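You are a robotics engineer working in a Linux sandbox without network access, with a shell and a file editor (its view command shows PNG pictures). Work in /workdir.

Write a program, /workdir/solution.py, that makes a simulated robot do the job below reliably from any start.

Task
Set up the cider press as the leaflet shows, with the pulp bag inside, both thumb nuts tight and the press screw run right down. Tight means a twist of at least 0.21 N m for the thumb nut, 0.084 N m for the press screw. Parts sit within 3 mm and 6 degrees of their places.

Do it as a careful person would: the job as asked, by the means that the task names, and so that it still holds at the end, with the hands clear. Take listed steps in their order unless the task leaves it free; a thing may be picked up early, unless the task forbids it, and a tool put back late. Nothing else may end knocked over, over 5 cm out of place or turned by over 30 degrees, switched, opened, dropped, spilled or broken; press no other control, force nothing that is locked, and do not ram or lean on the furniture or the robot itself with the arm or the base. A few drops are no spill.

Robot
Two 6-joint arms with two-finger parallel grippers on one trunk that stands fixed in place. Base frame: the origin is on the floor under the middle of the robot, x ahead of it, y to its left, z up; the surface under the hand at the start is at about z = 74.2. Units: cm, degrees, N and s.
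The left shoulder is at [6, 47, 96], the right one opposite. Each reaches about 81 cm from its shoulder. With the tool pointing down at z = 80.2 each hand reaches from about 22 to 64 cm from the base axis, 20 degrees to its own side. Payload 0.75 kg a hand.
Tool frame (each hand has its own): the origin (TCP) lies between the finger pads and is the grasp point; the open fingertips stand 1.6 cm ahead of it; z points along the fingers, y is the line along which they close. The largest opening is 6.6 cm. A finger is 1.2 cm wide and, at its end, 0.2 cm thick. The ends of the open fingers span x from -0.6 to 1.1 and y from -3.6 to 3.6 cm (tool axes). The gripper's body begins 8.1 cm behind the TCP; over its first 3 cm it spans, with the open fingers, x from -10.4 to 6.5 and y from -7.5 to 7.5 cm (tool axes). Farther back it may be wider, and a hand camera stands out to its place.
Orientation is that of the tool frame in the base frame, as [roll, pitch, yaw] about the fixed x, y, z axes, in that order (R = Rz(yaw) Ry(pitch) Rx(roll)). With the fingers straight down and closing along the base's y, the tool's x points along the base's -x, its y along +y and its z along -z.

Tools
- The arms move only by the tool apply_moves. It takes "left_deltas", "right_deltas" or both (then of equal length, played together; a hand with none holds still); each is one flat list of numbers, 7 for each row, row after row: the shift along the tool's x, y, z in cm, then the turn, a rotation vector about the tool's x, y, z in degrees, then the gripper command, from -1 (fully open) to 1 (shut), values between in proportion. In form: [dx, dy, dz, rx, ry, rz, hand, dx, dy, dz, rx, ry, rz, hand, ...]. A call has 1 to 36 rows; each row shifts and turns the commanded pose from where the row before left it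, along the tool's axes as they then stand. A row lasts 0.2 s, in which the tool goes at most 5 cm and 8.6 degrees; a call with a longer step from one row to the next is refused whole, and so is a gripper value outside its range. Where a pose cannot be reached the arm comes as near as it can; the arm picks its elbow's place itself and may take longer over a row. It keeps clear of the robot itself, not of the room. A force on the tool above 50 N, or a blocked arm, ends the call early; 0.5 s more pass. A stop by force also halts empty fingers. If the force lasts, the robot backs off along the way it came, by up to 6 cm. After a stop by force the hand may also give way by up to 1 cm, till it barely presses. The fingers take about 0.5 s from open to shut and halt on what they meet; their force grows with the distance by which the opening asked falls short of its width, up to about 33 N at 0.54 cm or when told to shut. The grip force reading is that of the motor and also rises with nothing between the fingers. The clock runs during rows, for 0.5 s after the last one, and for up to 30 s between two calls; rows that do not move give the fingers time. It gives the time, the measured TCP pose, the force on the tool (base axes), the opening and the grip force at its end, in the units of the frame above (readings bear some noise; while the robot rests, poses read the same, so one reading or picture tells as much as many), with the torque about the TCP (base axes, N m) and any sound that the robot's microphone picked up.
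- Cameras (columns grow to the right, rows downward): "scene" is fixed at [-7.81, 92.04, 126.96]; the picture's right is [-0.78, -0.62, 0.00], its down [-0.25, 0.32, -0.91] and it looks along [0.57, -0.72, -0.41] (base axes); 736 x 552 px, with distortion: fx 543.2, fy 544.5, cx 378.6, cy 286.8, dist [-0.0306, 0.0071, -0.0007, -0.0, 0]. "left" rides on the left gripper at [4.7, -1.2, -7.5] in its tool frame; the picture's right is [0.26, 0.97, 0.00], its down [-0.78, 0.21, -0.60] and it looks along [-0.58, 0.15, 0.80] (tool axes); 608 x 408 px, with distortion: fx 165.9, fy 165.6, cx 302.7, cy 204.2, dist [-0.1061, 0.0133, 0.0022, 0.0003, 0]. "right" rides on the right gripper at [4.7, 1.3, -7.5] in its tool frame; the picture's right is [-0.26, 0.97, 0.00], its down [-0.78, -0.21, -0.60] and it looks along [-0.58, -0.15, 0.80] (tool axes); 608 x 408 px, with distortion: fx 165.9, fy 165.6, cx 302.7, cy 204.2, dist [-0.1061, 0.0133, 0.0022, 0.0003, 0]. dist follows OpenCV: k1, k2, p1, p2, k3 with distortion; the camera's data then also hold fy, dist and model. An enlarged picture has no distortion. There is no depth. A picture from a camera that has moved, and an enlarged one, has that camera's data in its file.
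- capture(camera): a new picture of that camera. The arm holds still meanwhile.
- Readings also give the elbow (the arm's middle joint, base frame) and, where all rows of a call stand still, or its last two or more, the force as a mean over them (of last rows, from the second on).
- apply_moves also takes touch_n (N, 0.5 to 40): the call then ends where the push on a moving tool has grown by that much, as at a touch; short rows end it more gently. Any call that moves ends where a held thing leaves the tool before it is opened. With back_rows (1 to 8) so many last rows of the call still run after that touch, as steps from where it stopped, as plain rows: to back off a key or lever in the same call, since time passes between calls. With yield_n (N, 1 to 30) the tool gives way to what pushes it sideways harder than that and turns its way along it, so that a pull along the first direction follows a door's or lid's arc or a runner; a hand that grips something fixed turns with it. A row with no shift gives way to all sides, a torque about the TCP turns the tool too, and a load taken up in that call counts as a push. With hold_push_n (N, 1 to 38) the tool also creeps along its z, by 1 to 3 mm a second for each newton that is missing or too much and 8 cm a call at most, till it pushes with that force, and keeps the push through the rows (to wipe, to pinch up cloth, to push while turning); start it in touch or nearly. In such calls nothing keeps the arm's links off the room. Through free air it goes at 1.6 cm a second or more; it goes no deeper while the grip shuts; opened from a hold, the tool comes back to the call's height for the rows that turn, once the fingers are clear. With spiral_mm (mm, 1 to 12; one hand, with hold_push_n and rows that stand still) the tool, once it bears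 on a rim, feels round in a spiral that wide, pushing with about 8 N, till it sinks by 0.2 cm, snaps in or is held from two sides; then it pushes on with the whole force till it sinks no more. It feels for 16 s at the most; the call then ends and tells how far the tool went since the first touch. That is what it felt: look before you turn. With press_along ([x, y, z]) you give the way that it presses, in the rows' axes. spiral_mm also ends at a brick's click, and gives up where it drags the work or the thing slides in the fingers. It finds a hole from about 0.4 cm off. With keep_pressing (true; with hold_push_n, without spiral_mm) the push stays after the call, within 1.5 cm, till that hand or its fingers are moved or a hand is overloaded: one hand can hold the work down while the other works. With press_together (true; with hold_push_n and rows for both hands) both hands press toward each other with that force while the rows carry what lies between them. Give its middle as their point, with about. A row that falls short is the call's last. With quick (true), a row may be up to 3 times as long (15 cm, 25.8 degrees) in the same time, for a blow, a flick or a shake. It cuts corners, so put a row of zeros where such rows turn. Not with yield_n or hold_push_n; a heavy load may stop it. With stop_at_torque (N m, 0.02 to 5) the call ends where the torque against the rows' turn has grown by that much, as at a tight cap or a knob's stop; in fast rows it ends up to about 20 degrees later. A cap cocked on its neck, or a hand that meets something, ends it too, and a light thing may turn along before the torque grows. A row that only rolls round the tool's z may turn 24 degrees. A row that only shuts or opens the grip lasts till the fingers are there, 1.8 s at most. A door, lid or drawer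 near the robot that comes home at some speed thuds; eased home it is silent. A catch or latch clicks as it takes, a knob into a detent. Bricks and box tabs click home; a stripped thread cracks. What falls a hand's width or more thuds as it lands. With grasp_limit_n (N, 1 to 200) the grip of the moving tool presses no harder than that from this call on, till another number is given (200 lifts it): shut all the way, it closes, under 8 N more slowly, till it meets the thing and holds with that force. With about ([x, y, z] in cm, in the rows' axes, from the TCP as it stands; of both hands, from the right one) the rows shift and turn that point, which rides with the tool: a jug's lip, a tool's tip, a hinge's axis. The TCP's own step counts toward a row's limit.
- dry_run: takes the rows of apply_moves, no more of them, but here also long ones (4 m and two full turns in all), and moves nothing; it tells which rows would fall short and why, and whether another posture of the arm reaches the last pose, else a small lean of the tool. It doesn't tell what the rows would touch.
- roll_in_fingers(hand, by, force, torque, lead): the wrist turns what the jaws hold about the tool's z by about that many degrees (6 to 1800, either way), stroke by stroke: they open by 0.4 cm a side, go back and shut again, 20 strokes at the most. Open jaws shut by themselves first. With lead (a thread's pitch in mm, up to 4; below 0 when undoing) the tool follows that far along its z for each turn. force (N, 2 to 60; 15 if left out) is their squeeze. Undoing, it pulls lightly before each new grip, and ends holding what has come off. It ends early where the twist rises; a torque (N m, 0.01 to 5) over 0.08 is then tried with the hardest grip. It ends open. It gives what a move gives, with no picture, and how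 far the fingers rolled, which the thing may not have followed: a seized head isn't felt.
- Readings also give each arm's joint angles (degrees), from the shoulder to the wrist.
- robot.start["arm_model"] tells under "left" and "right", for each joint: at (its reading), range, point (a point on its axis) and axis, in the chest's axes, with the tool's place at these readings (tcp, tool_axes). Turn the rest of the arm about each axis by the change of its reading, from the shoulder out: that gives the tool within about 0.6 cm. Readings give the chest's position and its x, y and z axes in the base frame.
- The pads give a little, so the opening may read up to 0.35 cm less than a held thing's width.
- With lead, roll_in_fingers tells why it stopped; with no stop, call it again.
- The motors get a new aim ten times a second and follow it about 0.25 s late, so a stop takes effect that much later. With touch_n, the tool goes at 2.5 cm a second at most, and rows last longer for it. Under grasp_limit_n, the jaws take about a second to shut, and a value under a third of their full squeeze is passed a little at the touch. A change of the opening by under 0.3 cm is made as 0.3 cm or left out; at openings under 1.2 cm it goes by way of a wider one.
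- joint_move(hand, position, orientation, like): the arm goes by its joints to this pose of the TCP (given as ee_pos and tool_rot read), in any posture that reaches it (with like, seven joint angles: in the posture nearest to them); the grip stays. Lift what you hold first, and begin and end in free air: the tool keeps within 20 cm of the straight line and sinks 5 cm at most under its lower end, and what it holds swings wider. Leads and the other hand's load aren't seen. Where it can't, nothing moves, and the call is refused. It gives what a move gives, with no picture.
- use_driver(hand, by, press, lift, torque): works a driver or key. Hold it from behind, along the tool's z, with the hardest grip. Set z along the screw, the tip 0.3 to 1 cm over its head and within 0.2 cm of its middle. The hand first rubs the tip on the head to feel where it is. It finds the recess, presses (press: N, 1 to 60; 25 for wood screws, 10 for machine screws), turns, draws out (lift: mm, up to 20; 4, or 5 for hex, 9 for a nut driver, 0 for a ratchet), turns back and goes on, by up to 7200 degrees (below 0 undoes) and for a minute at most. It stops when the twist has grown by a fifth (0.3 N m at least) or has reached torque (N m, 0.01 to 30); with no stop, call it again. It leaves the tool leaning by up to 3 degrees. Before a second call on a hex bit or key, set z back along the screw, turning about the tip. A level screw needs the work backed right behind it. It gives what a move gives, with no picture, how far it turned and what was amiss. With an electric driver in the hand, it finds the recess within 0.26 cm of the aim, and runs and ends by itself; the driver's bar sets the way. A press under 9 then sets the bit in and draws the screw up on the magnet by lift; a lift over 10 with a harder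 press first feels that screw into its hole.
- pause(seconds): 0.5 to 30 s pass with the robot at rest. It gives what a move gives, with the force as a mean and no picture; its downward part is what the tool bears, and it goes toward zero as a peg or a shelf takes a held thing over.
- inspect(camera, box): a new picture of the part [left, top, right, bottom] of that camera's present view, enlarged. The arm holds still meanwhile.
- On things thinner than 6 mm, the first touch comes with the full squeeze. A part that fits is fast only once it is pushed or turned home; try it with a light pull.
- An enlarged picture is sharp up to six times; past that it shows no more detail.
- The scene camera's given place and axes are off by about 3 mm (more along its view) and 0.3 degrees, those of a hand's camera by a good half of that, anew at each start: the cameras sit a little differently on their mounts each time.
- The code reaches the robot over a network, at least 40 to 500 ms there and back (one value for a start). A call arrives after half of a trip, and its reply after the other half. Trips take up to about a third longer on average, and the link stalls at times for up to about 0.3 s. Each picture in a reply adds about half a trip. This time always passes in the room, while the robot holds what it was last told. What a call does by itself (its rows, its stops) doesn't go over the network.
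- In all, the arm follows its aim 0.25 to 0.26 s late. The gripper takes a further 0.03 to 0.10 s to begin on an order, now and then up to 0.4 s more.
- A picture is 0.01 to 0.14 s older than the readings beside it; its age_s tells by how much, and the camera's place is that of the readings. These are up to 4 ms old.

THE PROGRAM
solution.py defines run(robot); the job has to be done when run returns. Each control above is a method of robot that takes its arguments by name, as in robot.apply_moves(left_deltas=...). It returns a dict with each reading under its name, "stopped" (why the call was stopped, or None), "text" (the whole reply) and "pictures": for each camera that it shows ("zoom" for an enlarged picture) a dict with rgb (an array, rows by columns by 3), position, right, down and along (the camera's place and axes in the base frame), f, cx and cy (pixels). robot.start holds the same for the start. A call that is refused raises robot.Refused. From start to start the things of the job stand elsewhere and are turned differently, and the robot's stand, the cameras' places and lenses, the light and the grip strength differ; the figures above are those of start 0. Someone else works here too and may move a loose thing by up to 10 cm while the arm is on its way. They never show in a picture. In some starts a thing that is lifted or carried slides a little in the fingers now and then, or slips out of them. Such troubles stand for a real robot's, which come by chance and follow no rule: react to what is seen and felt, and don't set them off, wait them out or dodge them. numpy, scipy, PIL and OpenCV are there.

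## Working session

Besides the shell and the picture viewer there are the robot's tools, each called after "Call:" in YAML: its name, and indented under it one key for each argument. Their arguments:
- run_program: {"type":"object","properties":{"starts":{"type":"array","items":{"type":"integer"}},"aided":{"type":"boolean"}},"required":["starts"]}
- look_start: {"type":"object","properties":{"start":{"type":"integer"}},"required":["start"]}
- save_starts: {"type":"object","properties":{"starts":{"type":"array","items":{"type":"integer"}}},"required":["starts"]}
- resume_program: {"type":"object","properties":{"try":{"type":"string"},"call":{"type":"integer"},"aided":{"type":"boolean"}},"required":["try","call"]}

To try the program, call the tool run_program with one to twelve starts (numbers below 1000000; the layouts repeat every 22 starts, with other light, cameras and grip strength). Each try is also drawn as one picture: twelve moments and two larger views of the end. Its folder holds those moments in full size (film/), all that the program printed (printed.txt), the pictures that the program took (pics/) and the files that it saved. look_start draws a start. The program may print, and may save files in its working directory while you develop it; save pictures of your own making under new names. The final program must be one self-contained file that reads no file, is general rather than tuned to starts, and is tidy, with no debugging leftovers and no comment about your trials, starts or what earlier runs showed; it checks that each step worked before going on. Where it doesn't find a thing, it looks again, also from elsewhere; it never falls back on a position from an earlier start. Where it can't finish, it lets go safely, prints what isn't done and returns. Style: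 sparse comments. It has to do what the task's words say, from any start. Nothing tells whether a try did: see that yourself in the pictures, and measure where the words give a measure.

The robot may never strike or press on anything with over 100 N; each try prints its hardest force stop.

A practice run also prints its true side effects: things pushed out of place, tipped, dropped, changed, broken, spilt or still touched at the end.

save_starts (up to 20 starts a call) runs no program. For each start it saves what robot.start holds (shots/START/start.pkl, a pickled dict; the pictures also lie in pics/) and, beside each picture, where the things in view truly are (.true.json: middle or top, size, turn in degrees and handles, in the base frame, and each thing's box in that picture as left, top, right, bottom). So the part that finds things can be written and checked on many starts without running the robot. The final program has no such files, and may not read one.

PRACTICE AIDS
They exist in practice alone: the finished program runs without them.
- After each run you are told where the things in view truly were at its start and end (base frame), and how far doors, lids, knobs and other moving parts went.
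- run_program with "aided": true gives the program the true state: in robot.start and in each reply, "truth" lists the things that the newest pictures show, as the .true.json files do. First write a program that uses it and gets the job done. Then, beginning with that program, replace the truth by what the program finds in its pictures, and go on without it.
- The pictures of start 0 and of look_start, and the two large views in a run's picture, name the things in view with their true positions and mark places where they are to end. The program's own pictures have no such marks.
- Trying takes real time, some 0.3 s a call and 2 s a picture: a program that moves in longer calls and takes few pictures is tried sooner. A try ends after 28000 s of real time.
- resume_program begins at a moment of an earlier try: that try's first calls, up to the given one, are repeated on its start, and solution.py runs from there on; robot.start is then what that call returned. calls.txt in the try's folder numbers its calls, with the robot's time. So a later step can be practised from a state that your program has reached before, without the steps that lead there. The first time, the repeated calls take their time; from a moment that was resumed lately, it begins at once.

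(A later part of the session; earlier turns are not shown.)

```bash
        self.lay(part, spot)
        self.sight(arm, part, JOGGED)

    def apart(self, H, G):
        """The room between two hands that hold a part at H and G."""
        P = at(inv(H) @ G, self.left.shape(4))
        return min(solid.distance(P).min() + (solid not in BODY) for solid in BODY + OPEN_FINGERS)

    def passing(self, part):
        """The grips from which the left hand can take the part over."""
        holds = [like @ grip.pose(self.scale) for like in part.likes() for grip in GRIPS[part.name]]
        return [grip for grip in self.handles(part) if any(self.apart(grip.pose(self.scale), G) > 1.5 for G in holds)]

    def handles(self, part):
        """The grips that touch the part with the pads alone."""
        return [grip for grip in HANDLES[part.name] if grip in GRIPS[part.name]
                or part.distance(at(grip.pose(self.scale), self.left.shape(grip.width * self.scale + 0.5)), np.eye(4)) > 0]

    def meeting(self, part):
        """Where both hands have room to hold the part that is in the right one, its like turn and the left's grip."""
        left, right = self.left, self.right
        holds = [(min(self.apart(inv(part.local() @ like), grip.pose(self.scale)) - 2, 0), like, grip)
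                 for grip in GRIPS[part.name] for like in part.likes()]
        best = (-25, None)
        for lean in (0, 15, 30, 50, 70, 90):
            for room, like, grip in sorted(holds, key=lambda hold: -hold[0])[:4] if lean <= 30 or best[0] < -6 else ():
                H, G = inv(part.local() @ like), grip.pose(self.scale)
                for x, y, way in ((28, 2, 100), (28, -3, 100), (28, 2, 80), (24, -3, 90), (32, 0, 70)):
                    R = rz(way) @ turn([0, lean, 0]) @ rz(-heading(H[:3, 2]))
                    T = frame(R, [x, y, self.table + 30] - R @ G[:3, 3])
                    merit = 10 * min(room, left.spare(T @ G @ shift(z=-6)) - 4, right.spare(T @ H @ shift(z=-7)))
                    if merit > best[0]:
                        merit += self.merit(right, T @ H, [left]) + self.merit(left, T @ G, [right, part])
                        best = max(best, (merit, (T, like, grip)), key=lambda choice: choice[0])
        if best[1] is None:
            raise Trouble(f"the {part.name} cannot be handed over")
        return best[1]

    def hand_over(self, part):
        """The right hand holds the part at a place between the arms, and the left grips it there."""
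        left, right = self.left, self.right
        place, like, grip = self.meeting(part)
        part.relabel(like)
        G, left.grip = grip.pose(self.scale), 1 - grip.opening(self.scale) / 3.3
        self.park(left, 16 if part.name in ("stave", "screw") else 35)
        self.travel(right, place @ inv(part.local()))
        self.travel(left, part.pose() @ G @ shift(z=-5.5))
        part.doubt(IN_HAND * 1.7)
        for back in (2.6, 0):
            self.check_hold(left, part)
            T = part.pose() @ G @ shift(z=-back)
            self.close_in(left, T, tolerance=0.3 if back else 0.12, way=UP if T[2, 2] < -0.8 else -T[:3, 2])
        self.attach(left, part, grip)
        right.fingers(right.held + 2.2)
        right.glide(right.pose() @ shift(z=-7))
        self.travel(right, moved(right.pose(), [0, -10, 0]))

    def spot_for(self, part, user, wanted, barred=np.inf):
        """An arm and its grips to lay the part on a free place from which the user takes it by a wanted grip, and that place."""
        if part.parent in self.belief.arms:
            G = inv(part.local())
            movers = [(part.parent, [Grip(G[:3, 3] / self.scale, part.parent.held, play=0.8, lie=turn([0, 180, 0]) @ G[:3, :3].T)])]
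        else:
            movers = [(arm, [grip for grip in self.handles(part) if self.rate(arm, part, part.pose(), grip) > -6])
                      for arm in (user, self.other(user))]
        others = np.concatenate([p.body() for p in self.belief.known if p is not part])
        edge = cv2.distanceTransform(self.top, cv2.DIST_L2, 5)
        room, away = np.minimum(np.minimum(distances(others) - 2.2, barred - 2.5), edge - 2), distances(part.body())
        grid = np.mgrid[24:70, -55:65, 0:1].reshape(3, -1).T
        spare = np.array([user.stretch(p + (self.table + 3) * UP) for p in grid])

        def tilt(rest, grip):
            return min(angle((rest @ like @ grip.pose(1))[:3, 2], -UP) for like in part.likes(90 * (not part.period)))

        for rest in part.rests():
            takes = [grip for grip in wanted if tilt(rest, grip) < 65]
            able = [(arm, [grip for grip in grips if tilt(rest, grip) < 70]) for arm, grips in movers]
            choices, tried = [], []
            for a in range(0, 360, 360 if rest[2, 2] ** 2 > 0.9 and not part.period else 30) if takes else ():
                T = frame(rz(heading(part.pose()[:3, 0]) + a)) @ rest
                T = moved(T, -flat(part.body(T).mean(0)))
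                under = cells(grid[:, None] + part.body(T))
                least = room[under].min(1)
                cost = away[under].max(1) - 3 * np.minimum(least, 2.5) - 1.2 * np.minimum(spare, 4)
                good = (least >= 0) & (spare > 1 - max(tilt(rest, grip) for grip in takes) / 4) & (spare < 30)
                choices += [(c, a % 180 if rest[2, 2] > 0.9 else a, p, T) for c, p in zip(cost[good], grid[good])]
            for _, a, p, T in sorted(choices, key=lambda choice: choice[0]):
                if len(tried) < 40 and all(a != b or norm(p - q) > 2.5 for b, q in tried):
                    tried.append((a, p))
                    goal = moved(T, p + self.table * UP)
                    for arm, grips in able:
                        if self.can_hold(arm, part, goal, grips) and self.can_hold(user, part, goal, takes):
                            return arm, part, moved(T, p), grips
        return None

    def can_hold(self, arm, part, T, grips):
        return any(self.rate(arm, part, T, grip) > -4.5 for grip in grips)

    def shift_part(self, arm, part, spot, grips):
        self.park(self.other(arm))
        if part.parent is not arm:
            self.pick(arm, part, self.plan_grip(arm, part, grips, moved(spot, self.table * UP))[1])
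        self.set_down(arm, part, spot)

    def fetch(self, part, goal, rise=3.0):
        """Gets the part into the left hand: at once, from the right hand, or after laying it in a better place."""
        left, right, wanted = self.left, self.right, GRIPS[part.name]
        if not part.known:
            self.find_again(part, [goal])
        for _ in range(6):
            if part.parent is right:
                self.hand_over(part)
            if part.parent is left:
                return
            arm, (merit, grip) = left, self.plan_grip(left, part, wanted, goal, rise)
            passing = self.passing(part) if merit < -5.5 else []
            other = self.plan_grip(right, part, passing)
            if other[0] > merit:
                arm, (merit, grip) = right, other
            move = merit < -5.5 and (self.spot_for(part, left, wanted) or self.spot_for(part, right, passing)
                                     or self.spot_for(part, right if part is self.screw else left, self.handles(part)))
            log("fetch", part.name, arm.side, merit, bool(move))
            if move:
                self.shift_part(*move)
            elif merit > -12:
                self.park(self.other(arm), 16 if arm is right and part.point()[1] < -12 else 35)
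                self.pick(arm, part, grip)
            else:
                break
        raise Trouble(f"no hand can get at the {part.name}")

''')
span('i_hands','    def draw','','''    def draw(self, hitch, flip, track):
        """Draws the base along the track by its rim, with as much force as it turns out to need."""
        left, base = self.left, self.base
        poses = [self.rim_hold(T, hitch, flip) for T in track]
        way, pull, done = unit(flat(gap(poses[0], poses[-1]))), 12.0, 0
        for end in (0, *range(1, len(poses) - 1, 3), len(poses) - 1):
            press = 3 + 0.5 * pull * np.tan(angle(poses[end][:3, 2], -UP) * RAD)
            stopped = left.follow([left.pulling(E, pull * way - press * UP) for E in poses[done:end + 1]], free=False)
            lag = gap(left.pose(), poses[end])[:3] @ way
            log("towed", end, pull, lag, left.force, left.opening, gap(left.pose(), poses[end])[2:])
            pull, done = min(pull + 6 * lag, 42), end
            if stopped or lag > 3:
                break
        base.put(None, moved(track[done], -self.table * UP), [1.5, 1.5, 0.1, 0.2, 0.2, 5])
        left.glide(left.pose(), 1.0, free=False)
        return track[:done + 1]

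    def tow(self, lack):
        """Draws the base toward the left arm until lack(its pose) is gone."""
        left, base = self.left, self.base
        for _ in range(8):
            if lack(base.pose()) <= 0.5:
                return
            hitch, flip, track, moves = self.plan_tow(lack)
            log("tow", hitch, len(track), track[-1][:3, 3], flip, [(m[0].side, m[1].name, m[2][:2, 3]) for m in moves])
            for move in moves:
                self.shift_part(*move)
            self.park(self.right)
            left.fingers(2.2)
            self.close_view(left, base)
            self.sight(left, base)
            if norm(base.point() - track[0][:3, 3]) > 1.5:
                continue
            self.travel(left, moved(self.rim_hold(base.pose(), hitch, flip), 3.5 * UP))
            self.sight(left, base)
            self.close_in(left, moved(self.rim_hold(base.pose(), hitch, flip), 1.8 * UP), tolerance=0.25)
            self.close_in(left, self.rim_hold(base.pose(), hitch, flip), tolerance=0.25)
            left.fingers(0)
            log("rim", left.opening)
            track = self.draw(hitch, flip, track)
            left.fingers(2.2)
            left.glide(left.within(moved(left.pose(), 4 * UP)), 1.5)
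            left.glide(left.within(moved(left.pose(), 15 * UP)))
            self.close_view(left, base)
            guesses = [gap(track[-1], T @ frame(rz(a))) for T in track[::-3] for a in about(16, 8)]
            self.belief.best_fit(left, left.picture(np.r_[base.body(), base.body(track[0])], 10), [base], base.slot, guesses)
            self.sight(left, base, JOGGED)
            log("base at", base.point(), heading(base.pose()[:3, 0]), heading(track[-1][:3, 0]), lack(base.pose()))
        raise Trouble("the base does not come within reach")
''')
sub('d_parts',('BODY = body_solids()','BODY, OPEN_FINGERS = body_solids(), finger_solids(3)'))
open('/workdir/src/j_job.py','w').write('''

# ---------------------------------------------------------------- the job

BASKET_TOP = POCKET_FLOOR + STAVE_LENGTH + 0.23
BAG_LEVEL, PLATE_LEVEL = 2.55, 12.5
NUT_TORQUE, SCREW_TORQUE = 0.21, 0.084


class Job(Hands):
    def __init__(self, robot):
        super().__init__(robot)
        self.failures, self.friction = dict.fromkeys(self.staves, 0), 0.03

    def lack(self, T):
        """Centimetres by which the left arm falls short of the work on a base at T."""
        points = [*circle(5.33, 10, RING_TOP + STAVE_LENGTH + 1), (-POST, 0, STUD_TOP + 3), (POST, 0, STUD_TOP + 3),
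                  (0, 0, POST_TOP + 2.8 + SCREW_LENGTH)]
        return -min(map(self.left.stretch, at(T, np.array(points) * self.scale)))

    def make_room(self):
        """Moves the nuts out of the middle of the table and draws the base there."""
        for nut in sorted(self.nuts, key=lambda nut: -nut.point()[1]) * 2:
            move = nut.point()[1] < 32 and (self.spot_for(nut, self.left, GRIPS["nut"], distances(right_of(34)))
                                            or self.spot_for(nut, self.left, HANDLES["nut"][:3]))
            if move:
                self.shift_part(*move)
        self.tow(self.lack)

    def place(self, seat):
        return self.base.pose() @ self.base.sized(seat)

    def tap(self, part, point):
        """Presses on a point of the part with the shut fingers; gives how far above its place it is."""
        left = self.left
        T = frame(left.pose()[:3, :3], part.point(*point)) @ shift(-0.2, 0, -1.65)
        left.fingers(0)
        self.close_in(left, moved(T, 2.8 * UP), tolerance=0.15)
        left.glide(moved(T, -0.5 * UP), 0.5, free=False, touch_n=12)
        high = (left.pose() - T)[2, 3]
        log("tap", part.name, high, left.force)
        left.glide(left.within(moved(T, 5 * UP)), 1.5)
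        return high

    def mount(self, part, seat, mouth, top, marks=()):
        """Takes the part to its seat on the base, which it enters at the height of the mouth, and checks it there."""
        left, base, depth = self.left, self.base, (mouth - seat[2, 3]) * self.scale
        self.fetch(part, self.place(seat), depth + 1.5)
        short = self.lower(left, part, lambda: self.place(seat), depth, [base, *marks])
        self.let_go(left, part, base, 4 * SEATED)
        left_at = part.local()
        part.put(base, frame(rz(heading(left_at[:3, 0])), seat[:3, 3] * self.scale), SEATED)
        seen = self.look(left, [part, base], needed=0.5)
        log("mounted", part.name, seen, short, part.local()[:3, 3] / self.scale - seat[:3, 3], part.local()[:3, 2] / RAD)
        if (short > 0.45 or not seen) and abs(self.tap(part, top)) > 0.5:
            part.put(base, left_at, 4 * SEATED)
            raise Trouble(f"the {part.name} is not in its seat")

    def fit_stave(self, pocket):
        """Takes a stray stave before those in the rack, and those from the right; one that has proved hard comes last."""
        stave = min(self.failures, key=lambda s: (s not in self.left.load() + self.right.load(), self.failures[s] // 2,
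                                                  s.parent is self.rack, round(s.start[0, 3] / 2) * self.rack.pose()[1, 0]))
        try:
            self.mount(stave, pocket @ shift(z=POCKET_FLOOR), RING_TOP, (0, 0, STAVE_LENGTH))
        except Trouble as trouble:
            self.failures[stave] += not isinstance(trouble, Dropped) and stave.parent is not self.base
            raise
        del self.failures[stave]

    def tighten(self, torque):
        """Turns on by degrees with the hardest grip; tells whether the part bears the torque, with some to spare."""
        left, wanted, felt = self.left, 1.3 * torque + 0.04 + self.friction, [0]
        left.fingers(0)
        while min(felt[-2:]) < wanted and len(felt) < (30 if max(felt) > torque else 10) and left.command[5] < 171:
            left.roll(left.command[5] + np.clip((wanted - left.torque) / 0.06, 0.6, 2))
            log("probe", left.command[5] - left.q[5], left.q[5], left.torque)
            felt.append(left.torque)
        left.roll(left.q[5] + left.play[5])
        return min(felt[-2:]) >= wanted or np.median(felt[-9:]) > 1.15 * torque + 0.02 + self.friction

    def take_again(self, part, lowest):
        """Grips a part on its thread anew, with the wrist turned back."""
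        left, grip = self.left, GRIPS[part.name][0]
        G, left.grip = grip.pose(self.scale), 1 - grip.opening(self.scale) / 3.3
        part.relabel(self.best_turn(left, part, part.pose(), G, grip.opening(self.scale), roll=-150)[1])
        if norm((part.pose() @ G - left.pose())[:3, 3]) > 4:
            self.travel(left, moved(part.pose() @ G, 2.5 * UP))
        else:
            left.roll(left.joints_for(part.pose() @ G)[5])
            self.friction += 0.3 * (abs(left.torque) - self.friction)
        self.base.doubt(JOGGED)
        if not self.look(left, [part, self.beam, self.base]):
            part.known = False
            raise Trouble(f"the {part.name} is not on its thread")
        log("height", part.local()[:3, 3] / self.scale, self.friction)
        self.close_in(left, moved(part.pose() @ G, max(lowest * self.scale - part.local()[2, 3], 0) * UP), tolerance=0.15)
        self.shut_on(left, part, grip.width)
        left.glide(moved(left.pose(), -0.15 * UP), 1.0, free=False)

    def run_down(self, part, x, mouth, lowest, length, rim, torque):
        """Enters the part's tip, this far below it, in its thread, and turns it down until it bears the torque."""
        left, base, grip = self.left, self.base, GRIPS[part.name][0]
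        if not (part.known and part.parent is base):
            seat = shift(x, 0, mouth - 0.6 + length)
            self.fetch(part, self.place(seat))
            self.park(self.right)
            self.lower(left, part, lambda: self.place(seat), 0.6, [base, self.beam], 0.3, -length * self.scale * UP, -150, rim)
            part.put(base, inv(base.pose()) @ part.pose(), SEATED)
        for count in range(30):
            if left.grip < 1:
                self.take_again(part, lowest)
            hold = inv(left.pose()) @ part.pose()
            stopped = left.roll(155, 12, stop_at_torque=0.12, grasp_limit_n=16)
            log("stroke", part.name, count, stopped, left.q[5], left.torque, left.opening, left.force, left.pose()[:3, 3])
            tight = (stopped or left.torque > 0.12) and self.tighten(torque)
            now = inv(base.pose()) @ left.pose() @ hold
            part.put(base, frame(rz(heading(now[:3, 0])), [x * self.scale, 0, now[2, 3]]),
                     [0.04, 0.04, 0.15, 0.5, 0.5, 8 * (part.period > 0)])
            left.fingers(grip.opening(self.scale))
            if tight or part is self.screw:
                left.glide(left.within(moved(left.pose(), 2.4 * UP)), 1.5)
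            if tight:
                self.look(left, [part, self.beam, base])
                log("tight at", part.local()[2, 3] / self.scale - lowest)
                return
        raise Trouble(f"the {part.name} does not come tight")

    def steps(self):
        yield "finding the base", self.calibrate
        yield "finding the kit", self.find_kit
        yield "drawing the base within reach", self.make_room
        for k, pocket in enumerate(POCKETS):
            yield f"stave {k + 1}", self.fit_stave, pocket
        yield "the hoop", self.mount, self.hoop, shift(z=BASKET_TOP - HOOP_HEIGHT), BASKET_TOP - 0.23, (0, 5.6, HOOP_HEIGHT)
        yield "the pulp bag", self.mount, self.bag, shift(z=BAG_LEVEL), BASKET_TOP, (0, 0, 11.87), [self.hoop]
        yield "the plate", self.mount, self.plate, shift(z=PLATE_LEVEL), BASKET_TOP, (1.5, 0, 2.7), [self.hoop]
        yield "the beam", self.mount, self.beam, shift(z=POST_TOP), STUD_TOP, (3, 0, BEAM_HEIGHT)
        for k, x in enumerate((POST, -POST)):
            yield f"thumb nut {k + 1}", self.run_down, self.nuts[k], x, STUD_TOP, POST_TOP + BEAM_HEIGHT, 0, 0.9, NUT_TORQUE
        yield ("the press screw", self.run_down, self.screw, 0, POST_TOP + 1.84, PLATE_LEVEL + 2.7 + SCREW_LENGTH,
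               SCREW_LENGTH, 1.15, SCREW_TORQUE)
        yield "clearing the hands", self.free_hands

    def free_hands(self):
        """Lets go of what stands firm, draws both hands back and sets down what they carry."""
        arms = sorted(self.belief.arms, key=lambda arm: len(arm.load()))
        for arm in arms:
            if arm.grip == 1 and not arm.load():
                arm.fingers(arm.opening + 1.3)
        for arm in arms:
            try:
                self.park(arm)
            except Trouble:
                arm.glide(arm.within(moved(arm.pose() @ shift(z=-3), 6 * UP)), 1.5)
                self.park(arm)
        if self.back < np.inf and not self.base.known:
            self.find_again(self.base)
        for arm in arms:
            for part in arm.load():
                move = self.spot_for(part, arm, self.handles(part))
                if move:
                    self.shift_part(*move)

    def recover(self):
        self.free_hands()
        if self.back < np.inf:
            for part in (self.rack, self.hoop, self.bag, self.plate, self.beam, *self.nuts, self.screw):
                if not part.known:
                    self.find_again(part)
            if self.aboard(self.base):
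                self.tow(lambda T: self.lack(T) - 1)

    def persist(self, step, *arguments, tries=12):
        """Does a step, and after a mishap puts things right and begins it again; tells whether it is done."""
        for attempt in range(tries):
            try:
                if attempt:
                    self.recover()
                step(*arguments)
                return True
            except Exception as mishap:
                log("MISHAP", mishap)
                print(f"{mishap}.")
        return False


def run(robot):
    job = Job(robot)
    steps = list(job.steps())
    while steps and job.persist(*steps[0][1:]):
        steps.pop(0)
    if steps:
        job.persist(job.free_hands, tries=1)
        print("Not done:", ", ".join(step[0] for step in steps))
    else:
        print("The press is set up.")
''')
E
python3 tmp/e3.py
```

```text
(no output)
```

```bash
cd /workdir && wc src/*.py dev/*.py && cat src/a_geom.py src/b_solid.py src/c_view.py
```

```text
   103    249   1843 src/a_geom.py
   115    587   4528 src/b_solid.py
   164   1190   8914 src/c_view.py
   117    711   5577 src/d_parts.py
   192   1103   8800 src/e_belief.py
   261   1623  13020 src/f_arm.py
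   159   1191   9575 src/g_find.py
   313   2034  16763 src/h_bench.py
   458   3220  26403 src/i_hands.py
   196   1069  10131 src/j_job.py
    67    215   4910 dev/basefit.py
     5     13    247 dev/build.py
    20     55   1054 dev/dbg.py
    47    141   3096 dev/dims.py
    11     35    392 dev/ed.py
    55    156   3222 dev/fake.py
   104    812   6163 dev/harness.py
    64    166   3257 dev/kin.py
     8     12    388 dev/m_a.py
     5     37    648 dev/m_b.py
    21     40   1194 dev/m_f.py
    23     37    887 dev/m_step.py
    44    101   2485 dev/m_survey.py
    14     34    739 dev/mont.py
     3      8    118 dev/off.py
    12     29    398 dev/rp.py
     8     29    459 dev/sv.py
    33     70   1832 dev/vis0.py
  2622  14967 137043 total
import cv2
import numpy as np
from scipy.linalg import block_diag, eigvalsh
from scipy.ndimage import map_coordinates
from scipy.spatial import ConvexHull
from scipy.spatial.transform import Rotation

UP = np.array([0.0, 0.0, 1.0])
RAD = np.pi / 180


class Trouble(Exception):
    pass


class Dropped(Trouble):
    pass


# ---------------------------------------------------------------- geometry (cm, degrees)

def norm(v):
    return float(np.linalg.norm(v))


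def unit(v):
    v = np.asarray(v, float)
    return v / max(norm(v), 1e-12)


def flat(v):
    return np.array([v[0], v[1], 0.0])


def turn(v):
    return cv2.Rodrigues(np.asarray(v, float) * RAD)[0]


def turn_of(R):
    return Rotation.from_matrix(R).as_rotvec() / RAD


def rz(a):
    return turn([0, 0, a])


def heading(v):
    return float(np.arctan2(v[1], v[0]) / RAD)


def bearing(a):
    return np.array([np.cos(a * RAD), np.sin(a * RAD), 0.0])


def wrap(a, period=360):
    return (a + period / 2) % period - period / 2


def angle(a, b):
    return float(np.arccos(np.clip(unit(a) @ unit(b), -1, 1)) / RAD)


def frame(R=None, p=(0, 0, 0)):
    T = np.eye(4)
    if R is not None:
        T[:3, :3] = R
    T[:3, 3] = p
    return T


def shift(x=0.0, y=0.0, z=0.0):
    return frame(None, (x, y, z))


def moved(T, d):
    return frame(T[:3, :3], T[:3, 3] + d)


def inv(T):
    return frame(T[:3, :3].T, -T[:3, :3].T @ T[:3, 3])


def at(T, P):
    return np.asarray(P, float) @ T[:3, :3].T + T[:3, 3]


def nudge(T, d):
    return frame(turn(d[3:]) @ T[:3, :3], T[:3, 3] + d[:3])


def gap(A, B):
    return np.r_[B[:3, 3] - A[:3, 3], turn_of(B[:3, :3] @ A[:3, :3].T)]


def axes(z, x):
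    z = unit(z)
    x = unit(np.asarray(x, float) - z * (z @ x))
    return np.c_[x, np.cross(z, x), z]


def upright(R):
    u, _, vt = np.linalg.svd(R)
    return u @ vt


# ---------------------------------------------------------------- solids

NOTHING, DARK, HOLE, SHINY, STEEL, WOOD, RED, BRASS, CLOTH, RACK, UNKNOWN = range(11)
# Brightness rank of each material; the sign of an edge is trusted where ranks differ by 2 or more.
RANK = np.array([3, 1, -1, 3, np.nan, 2, 2, np.nan, 2.5, 1, np.nan])


class Solid:
    """A convex solid with convex holes, given in its own frame T within a part."""

    def __init__(self, material, T=None, holes=(), traced=True, creases=False):
        self.material, self.holes, self.traced, self.creases = material, holes, traced, creases
        self.T = np.eye(4) if T is None else T
        self.back = inv(self.T)

    def cast(self, eye, D):
        t0, t1 = self.span(at(self.back, eye), D @ self.T[:3, :3])
        t0 = np.maximum(t0, 0)
        material = np.full(len(D), self.material)
        hit = np.flatnonzero(t0 < t1)
        for hole in self.holes if len(hit) else ():
            s0, s1 = hole.span(at(hole.back, eye), D[hit] @ hole.T[:3, :3])
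            inside = (s0 <= t0[hit]) & (s1 > t0[hit])
            t0[hit[inside]] = s1[inside]
            material[hit[inside]] = hole.material
        return np.where(t0 < t1, t0, np.inf), material

    def distance(self, P):
        outside = self.beyond(at(self.back, P))
        return np.maximum(outside, -self.holes[0].distance(P)) if self.holes else outside


def plane_span(N, b, eye, D):
    rate = D @ N.T
    rate[np.abs(rate) < 1e-9] = 1e-9
    t = (b - N @ eye) / rate
    return np.where(rate < 0, t, -np.inf).max(1), np.where(rate > 0, t, np.inf).min(1)


class Hull(Solid):
    def __init__(self, points, material, **kw):
        super().__init__(material, **kw)
        self.points = np.asarray(points, float)
        planes = np.unique(ConvexHull(self.points).equations.round(6), axis=0)
        self.N, self.b = planes[:, :3], -planes[:, 3]
        self.lines = []

    def span(self, eye, D):
        return plane_span(self.N, self.b, eye, D)

    def beyond(self, P):
        return (P @ self.N.T - self.b).max(1)

    def outline(self, eye):
        return self.lines


class Prism(Hull):
    def __init__(self, corners, z0, z1, material, **kw):
        low, high = (np.c_[corners, np.full(len(corners), z)] for z in (z0, z1))
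        super().__init__(np.r_[low, high], material, **kw)
        self.lines = [np.array(pair) for A, B in ((high, np.roll(high, 1, 0)), (low, np.roll(low, 1, 0)), (low, high))
                      for pair in zip(A, B)]


def block(x, y, z0, z1, material, **kw):
    return Prism([(-x, -y), (x, -y), (x, y), (-x, y)], z0, z1, material, **kw)


def circle(r, n, z=0.0):
    a = np.arange(n) * 2 * np.pi / n
    return np.c_[r * np.cos(a), r * np.sin(a), np.full(n, z)]


class Rod(Solid):
    def __init__(self, r, z0, z1, material, **kw):
        super().__init__(material, **kw)
        self.r, self.z0, self.z1 = r, z0, z1
        self.points = np.r_[circle(r, 12, z0), circle(r, 12, z1)]

    def span(self, eye, D):
        t0, t1 = plane_span(np.array([UP, -UP]), np.array([self.z1, -self.z0]), eye, D)
        a, b = (D[:, :2] ** 2).sum(1) + 1e-12, D[:, :2] @ eye[:2]
        root = b * b - a * (eye[:2] @ eye[:2] - self.r ** 2)
        half = np.sqrt(np.maximum(root, 0))
        return np.maximum(t0, (-b - half) / a), np.where(root > 0, np.minimum(t1, (-b + half) / a), -np.inf)

    def beyond(self, P):
        x, y, z = P.T
        return np.maximum(np.hypot(x, y) - self.r, np.maximum(z - self.z1, self.z0 - z))

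    def outline(self, eye):
        lines = [np.r_[c, c[:1]] for c in (circle(self.r, 96, self.z1), circle(self.r, 96, self.z0))]
        d = norm(eye[:2])
        if self.z1 - self.z0 < 0.15:
            return lines[:1]
        if d > self.r:
            for side in (-1, 1):
                p = self.r * bearing(heading(eye) + side * np.arccos(self.r / d) / RAD)
                lines.append(np.array([p + self.z0 * UP, p + self.z1 * UP]))
        return lines


def first_hit(placed, eye, D):
    """Distance, material and owner of what each ray meets first among (solids, pose, scale)."""
    near, material, owner = np.full(len(D), np.inf), np.full(len(D), NOTHING), np.full(len(D), -1)
    for k, (solids, T, scale) in enumerate(placed):
        e, d = at(inv(T), eye) / scale, D @ T[:3, :3] / scale
        for solid in solids:
            t, m = solid.cast(e, d)
            closer = t < near
            near[closer], material[closer], owner[closer] = t[closer], m[closer], k
    return near, material, owner


# ---------------------------------------------------------------- pictures

class View:
    """One picture; T is the camera's pose (right, down, along)."""

    def __init__(self, picture):
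        self.rgb = picture["rgb"]
        self.f = np.array([picture["f"], picture.get("fy", picture["f"])], float)
        self.c = np.array([picture["cx"], picture["cy"]], float)
        self.dist = np.array(picture.get("dist", [0] * 5), float)
        self.T = frame(upright(np.c_[picture["right"], picture["down"], picture["along"]]), picture["position"])
        self.size = np.array(self.rgb.shape[1::-1])
        smooth = cv2.GaussianBlur(self.rgb.astype(np.float32), (0, 0), 0.7)
        self.gx, self.gy = cv2.Sobel(smooth, -1, 1, 0, scale=0.125), cv2.Sobel(smooth, -1, 0, 1, scale=0.125)
        self.maps = {}

    def project(self, P):
        Q = (np.asarray(P, float) - self.T[:3, 3]) @ self.T[:3, :3]
        z = np.maximum(Q[..., 2], 0.05)
        x, y = Q[..., 0] / z, Q[..., 1] / z
        r2 = np.minimum(x * x + y * y, 30)
        k1, k2, p1, p2, _ = self.dist
        k = 1 + r2 * (k1 + r2 * k2)
        return np.stack([x * k + 2 * p1 * x * y + p2 * (r2 + 2 * x * x),
                         y * k + p1 * (r2 + 2 * y * y) + 2 * p2 * x * y], -1) * self.f + self.c

    def slopes(self, P):
        uv = self.project(P)
        return uv, np.stack([(self.project(P + 1e-4 * e) - uv) * 1e4 for e in np.eye(3)], -1)

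    def rays(self, uv):
        K = np.array([[self.f[0], 0, self.c[0]], [0, self.f[1], self.c[1]], [0, 0, 1]])
        xy = cv2.undistortPointsIter(np.asarray(uv, float).reshape(-1, 1, 2), K, self.dist, None, None, (3, 30, 1e-6))
        D = np.c_[xy[:, 0], np.ones(len(xy))] @ self.T[:3, :3].T
        return D / np.linalg.norm(D, axis=1)[:, None]

    def on_level(self, uv, z):
        D = self.rays(uv)
        return self.T[:3, 3] + D * ((z - self.T[2, 3]) / np.minimum(D[:, 2], -1e-3))[:, None]

    def inside(self, uv, margin=3):
        return np.all((uv > margin) & (uv < self.size - 1 - margin), -1)

    @staticmethod
    def sample(image, uv):
        grid = np.asarray(uv, np.float32)
        out = cv2.remap(image, grid.reshape(len(grid), -1, 2), None, cv2.INTER_LINEAR, borderMode=cv2.BORDER_CONSTANT)
        return out.reshape(grid.shape[:-1] + image.shape[2:])

    @staticmethod
    def response(gx, gy, nx, ny, sign):
        across, along = gx * nx + gy * ny, gy * nx - gx * ny
        mean = np.full(3, 1 / 3, np.float32)
        size = np.sqrt(across ** 2 @ mean) - 0.8 * np.sqrt(along ** 2 @ mean)
        return np.where(sign * (across @ mean) >= 0, np.maximum(size, 0), 0)

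    def edge_map(self, direction, sign, slack, mask=1):
        """How well an edge with its normal in one of 16 directions is matched near each pixel."""
        if sign < 0:
            direction, sign = direction + 8, 1
        key = (direction % (16 if sign else 8), sign, slack)
        if key not in self.maps:
            n = bearing(22.5 * key[0]).astype(np.float32)
            r = self.response(self.gx, self.gy, n[0], n[1], sign)
            r = cv2.dilate(mask * r / (r + 5), cv2.getStructuringElement(cv2.MORPH_ELLIPSE, (2 * slack + 1,) * 2))
            self.maps[key] = cv2.GaussianBlur(r, (0, 0), 0.4 + 0.5 * slack)
        return self.maps[key]


class Trace:
    """Points on the visible edges of placed[index], as the view should show them."""

    def __init__(self, view, placed, index, spacing=4.0):
        solids, T, scale = placed[index]
        eye = view.T[:3, 3]
        local_eye = at(inv(T), eye) / scale
        points, tangents, line_ids, creases = [], [], [], []
        for solid in [s for top in solids for s in (top, *top.holes) if s.traced]:
            for line in solid.outline(at(solid.back, local_eye)):
                line = at(solid.T, line)
                run = np.r_[0, np.cumsum(np.linalg.norm(np.diff(line, axis=0), axis=1))]
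                depth = max(np.linalg.norm(line - local_eye, axis=1).mean(), 4)
                n = int(np.clip(run[-1] * view.f[0] / depth / spacing, 1, 40 if len(line) == 2 else 120))
                s = (np.arange(n) + 0.5) / n * run[-1]
                points.append(np.stack([np.interp(s, run, line[:, k]) for k in range(3)], 1))
                tangents.append(np.diff(line, axis=0)[np.searchsorted(run, s) - 1])
                line_ids.append(len(points) * 8 + (np.zeros(n, int) if len(line) == 2 else np.arange(n) * 4 // n))
                creases.append(np.full(n, solid.creases))
        p, t, line_id, crease = (np.concatenate(a) for a in (points, tangents, line_ids, creases))
        P = at(T, p * scale)
        uv, J = view.slopes(P)
        t = t @ T[:3, :3].T
        along = np.einsum("nij,nj->ni", J, t / np.linalg.norm(t, axis=1)[:, None])
        length = np.linalg.norm(along, axis=1) + 1e-9
        normal = np.c_[along[:, 1], -along[:, 0]] / length[:, None]
        far = np.linalg.norm(P - eye, axis=1)
        keep = view.inside(uv) & ((P - eye) @ view.T[:3, 2] > 0.42 * far) & (length > 0.15 * view.f[0] / far)
        p, P, uv, normal, far, line_id, crease = (a[keep] for a in (p, P, uv, normal, far, line_id, crease))
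        sign = np.zeros(len(p))
        keep = np.zeros(len(p), bool)
        sides = np.zeros((2, len(p)), int)
        if len(p):
            D = np.r_[(P - eye) / far[:, None], view.rays(np.r_[uv + 1.2 * normal, uv - 1.2 * normal])]
            near, material, _ = (a.reshape(3, -1) for a in first_hit(placed, eye, D))
            sides = material[1:]
            with np.errstate(invalid="ignore"):
                step = RANK[sides[0]] - RANK[sides[1]]
                sign = np.where(np.abs(step) >= 2, np.sign(step), 0)
                jump = np.abs(near[1] - near[2]) > 1.5
            keep = (near[0] > far - 0.12) & (sides != UNKNOWN).all(0)
            keep &= (sides[0] != sides[1]) | crease | (jump & (sides[0] == WOOD))
        self.view = view
        self.p, self.uv, self.normal, self.far, self.sign, self.line = (
            a[keep] for a in (p, uv, normal, far, sign, line_id))
        self.sides = sides[:, keep]

    def __len__(self):
        return len(self.p)

    def best_shift(self, spread, slack):
        """The shift in pixels, likely under the covariance spread, that lays the points best on edges."""
        reach = int(min(3.5 * np.sqrt(spread.diagonal().max()), 200)) + 2
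        score = np.zeros((2 * reach + 1,) * 2, np.float32)
        w, h = self.view.size
        picks = range(0, len(self), max(1, len(self) // 200))
        for i in picks:
            m = self.view.edge_map(int(round(heading(self.normal[i]) / 22.5)), int(self.sign[i]), slack)
            u, v = np.round(self.uv[i]).astype(int) - reach
            u0, v0, u1, v1 = max(u, 0), max(v, 0), min(u + 2 * reach + 1, w), min(v + 2 * reach + 1, h)
            score[v0 - v:v1 - v, u0 - u:u1 - u] += m[v0:v1, u0:u1]
        shifts = np.mgrid[-reach:reach + 1, -reach:reach + 1][::-1].reshape(2, -1).T
        unlikely = (shifts @ np.linalg.inv(spread + np.eye(2)) * shifts).sum(1)
        return shifts[np.argmax(score.ravel() / len(picks) - 0.008 * unlikely)].astype(float)

    def search(self, reach):
        """The four strongest edges across each point: their offsets and strengths."""
        offsets = np.arange(-reach, reach + 0.25, 0.5)
        grid = self.uv[:, None] + offsets[:, None] * self.normal[:, None]
        side = np.c_[-self.normal[:, 1], self.normal[:, 0]][:, None]
        gx, gy = (sum(self.view.sample(g, grid + k * side) for k in (-1.3, 0, 1.3)) / 3
                  for g in (self.view.gx, self.view.gy))
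        r = self.view.response(gx, gy, self.normal[:, 0, None, None], self.normal[:, 1, None, None], self.sign[:, None])
        a, b, c = r[:, :-2], r[:, 1:-1], r[:, 2:]
        peak = np.where((b >= a) & (b > c) & (b > 1.2), b, 0)
        place = offsets[1:-1] + 0.25 * (a - c) / np.minimum(a - 2 * b + c, -1e-6)
        order = np.argsort(-peak, 1)[:, :4]
        self.strength = np.take_along_axis(peak, order, 1)
        self.offset = np.where(self.strength > 0, np.take_along_axis(place, order, 1), 1e3)

    def misses(self, uv, sigma):
        """For points now seen at uv: the way to the likeliest edge, and how far to trust it."""
        d = self.offset - ((uv - self.uv) * self.normal).sum(1)[:, None]
        merit = self.strength / (self.strength + 6) * np.exp(-0.5 * np.minimum((d / sigma) ** 2, 60))
        k = merit.argmax(1)[:, None]
        return np.take_along_axis(d, k, 1)[:, 0], np.take_along_axis(merit, k, 1)[:, 0]

    def share(self, uv, sigma):
        """The share of the points that lie on edges; less if those facing one way do not."""
        found = self.normal[self.misses(uv, sigma)[1] > 0.2]
        share = len(found) / len(self)
        worst = eigvalsh(found.T @ found + 4 * share * np.eye(2), self.normal.T @ self.normal + 4 * np.eye(2))[0]
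        return min(share, worst + 0.2)
```

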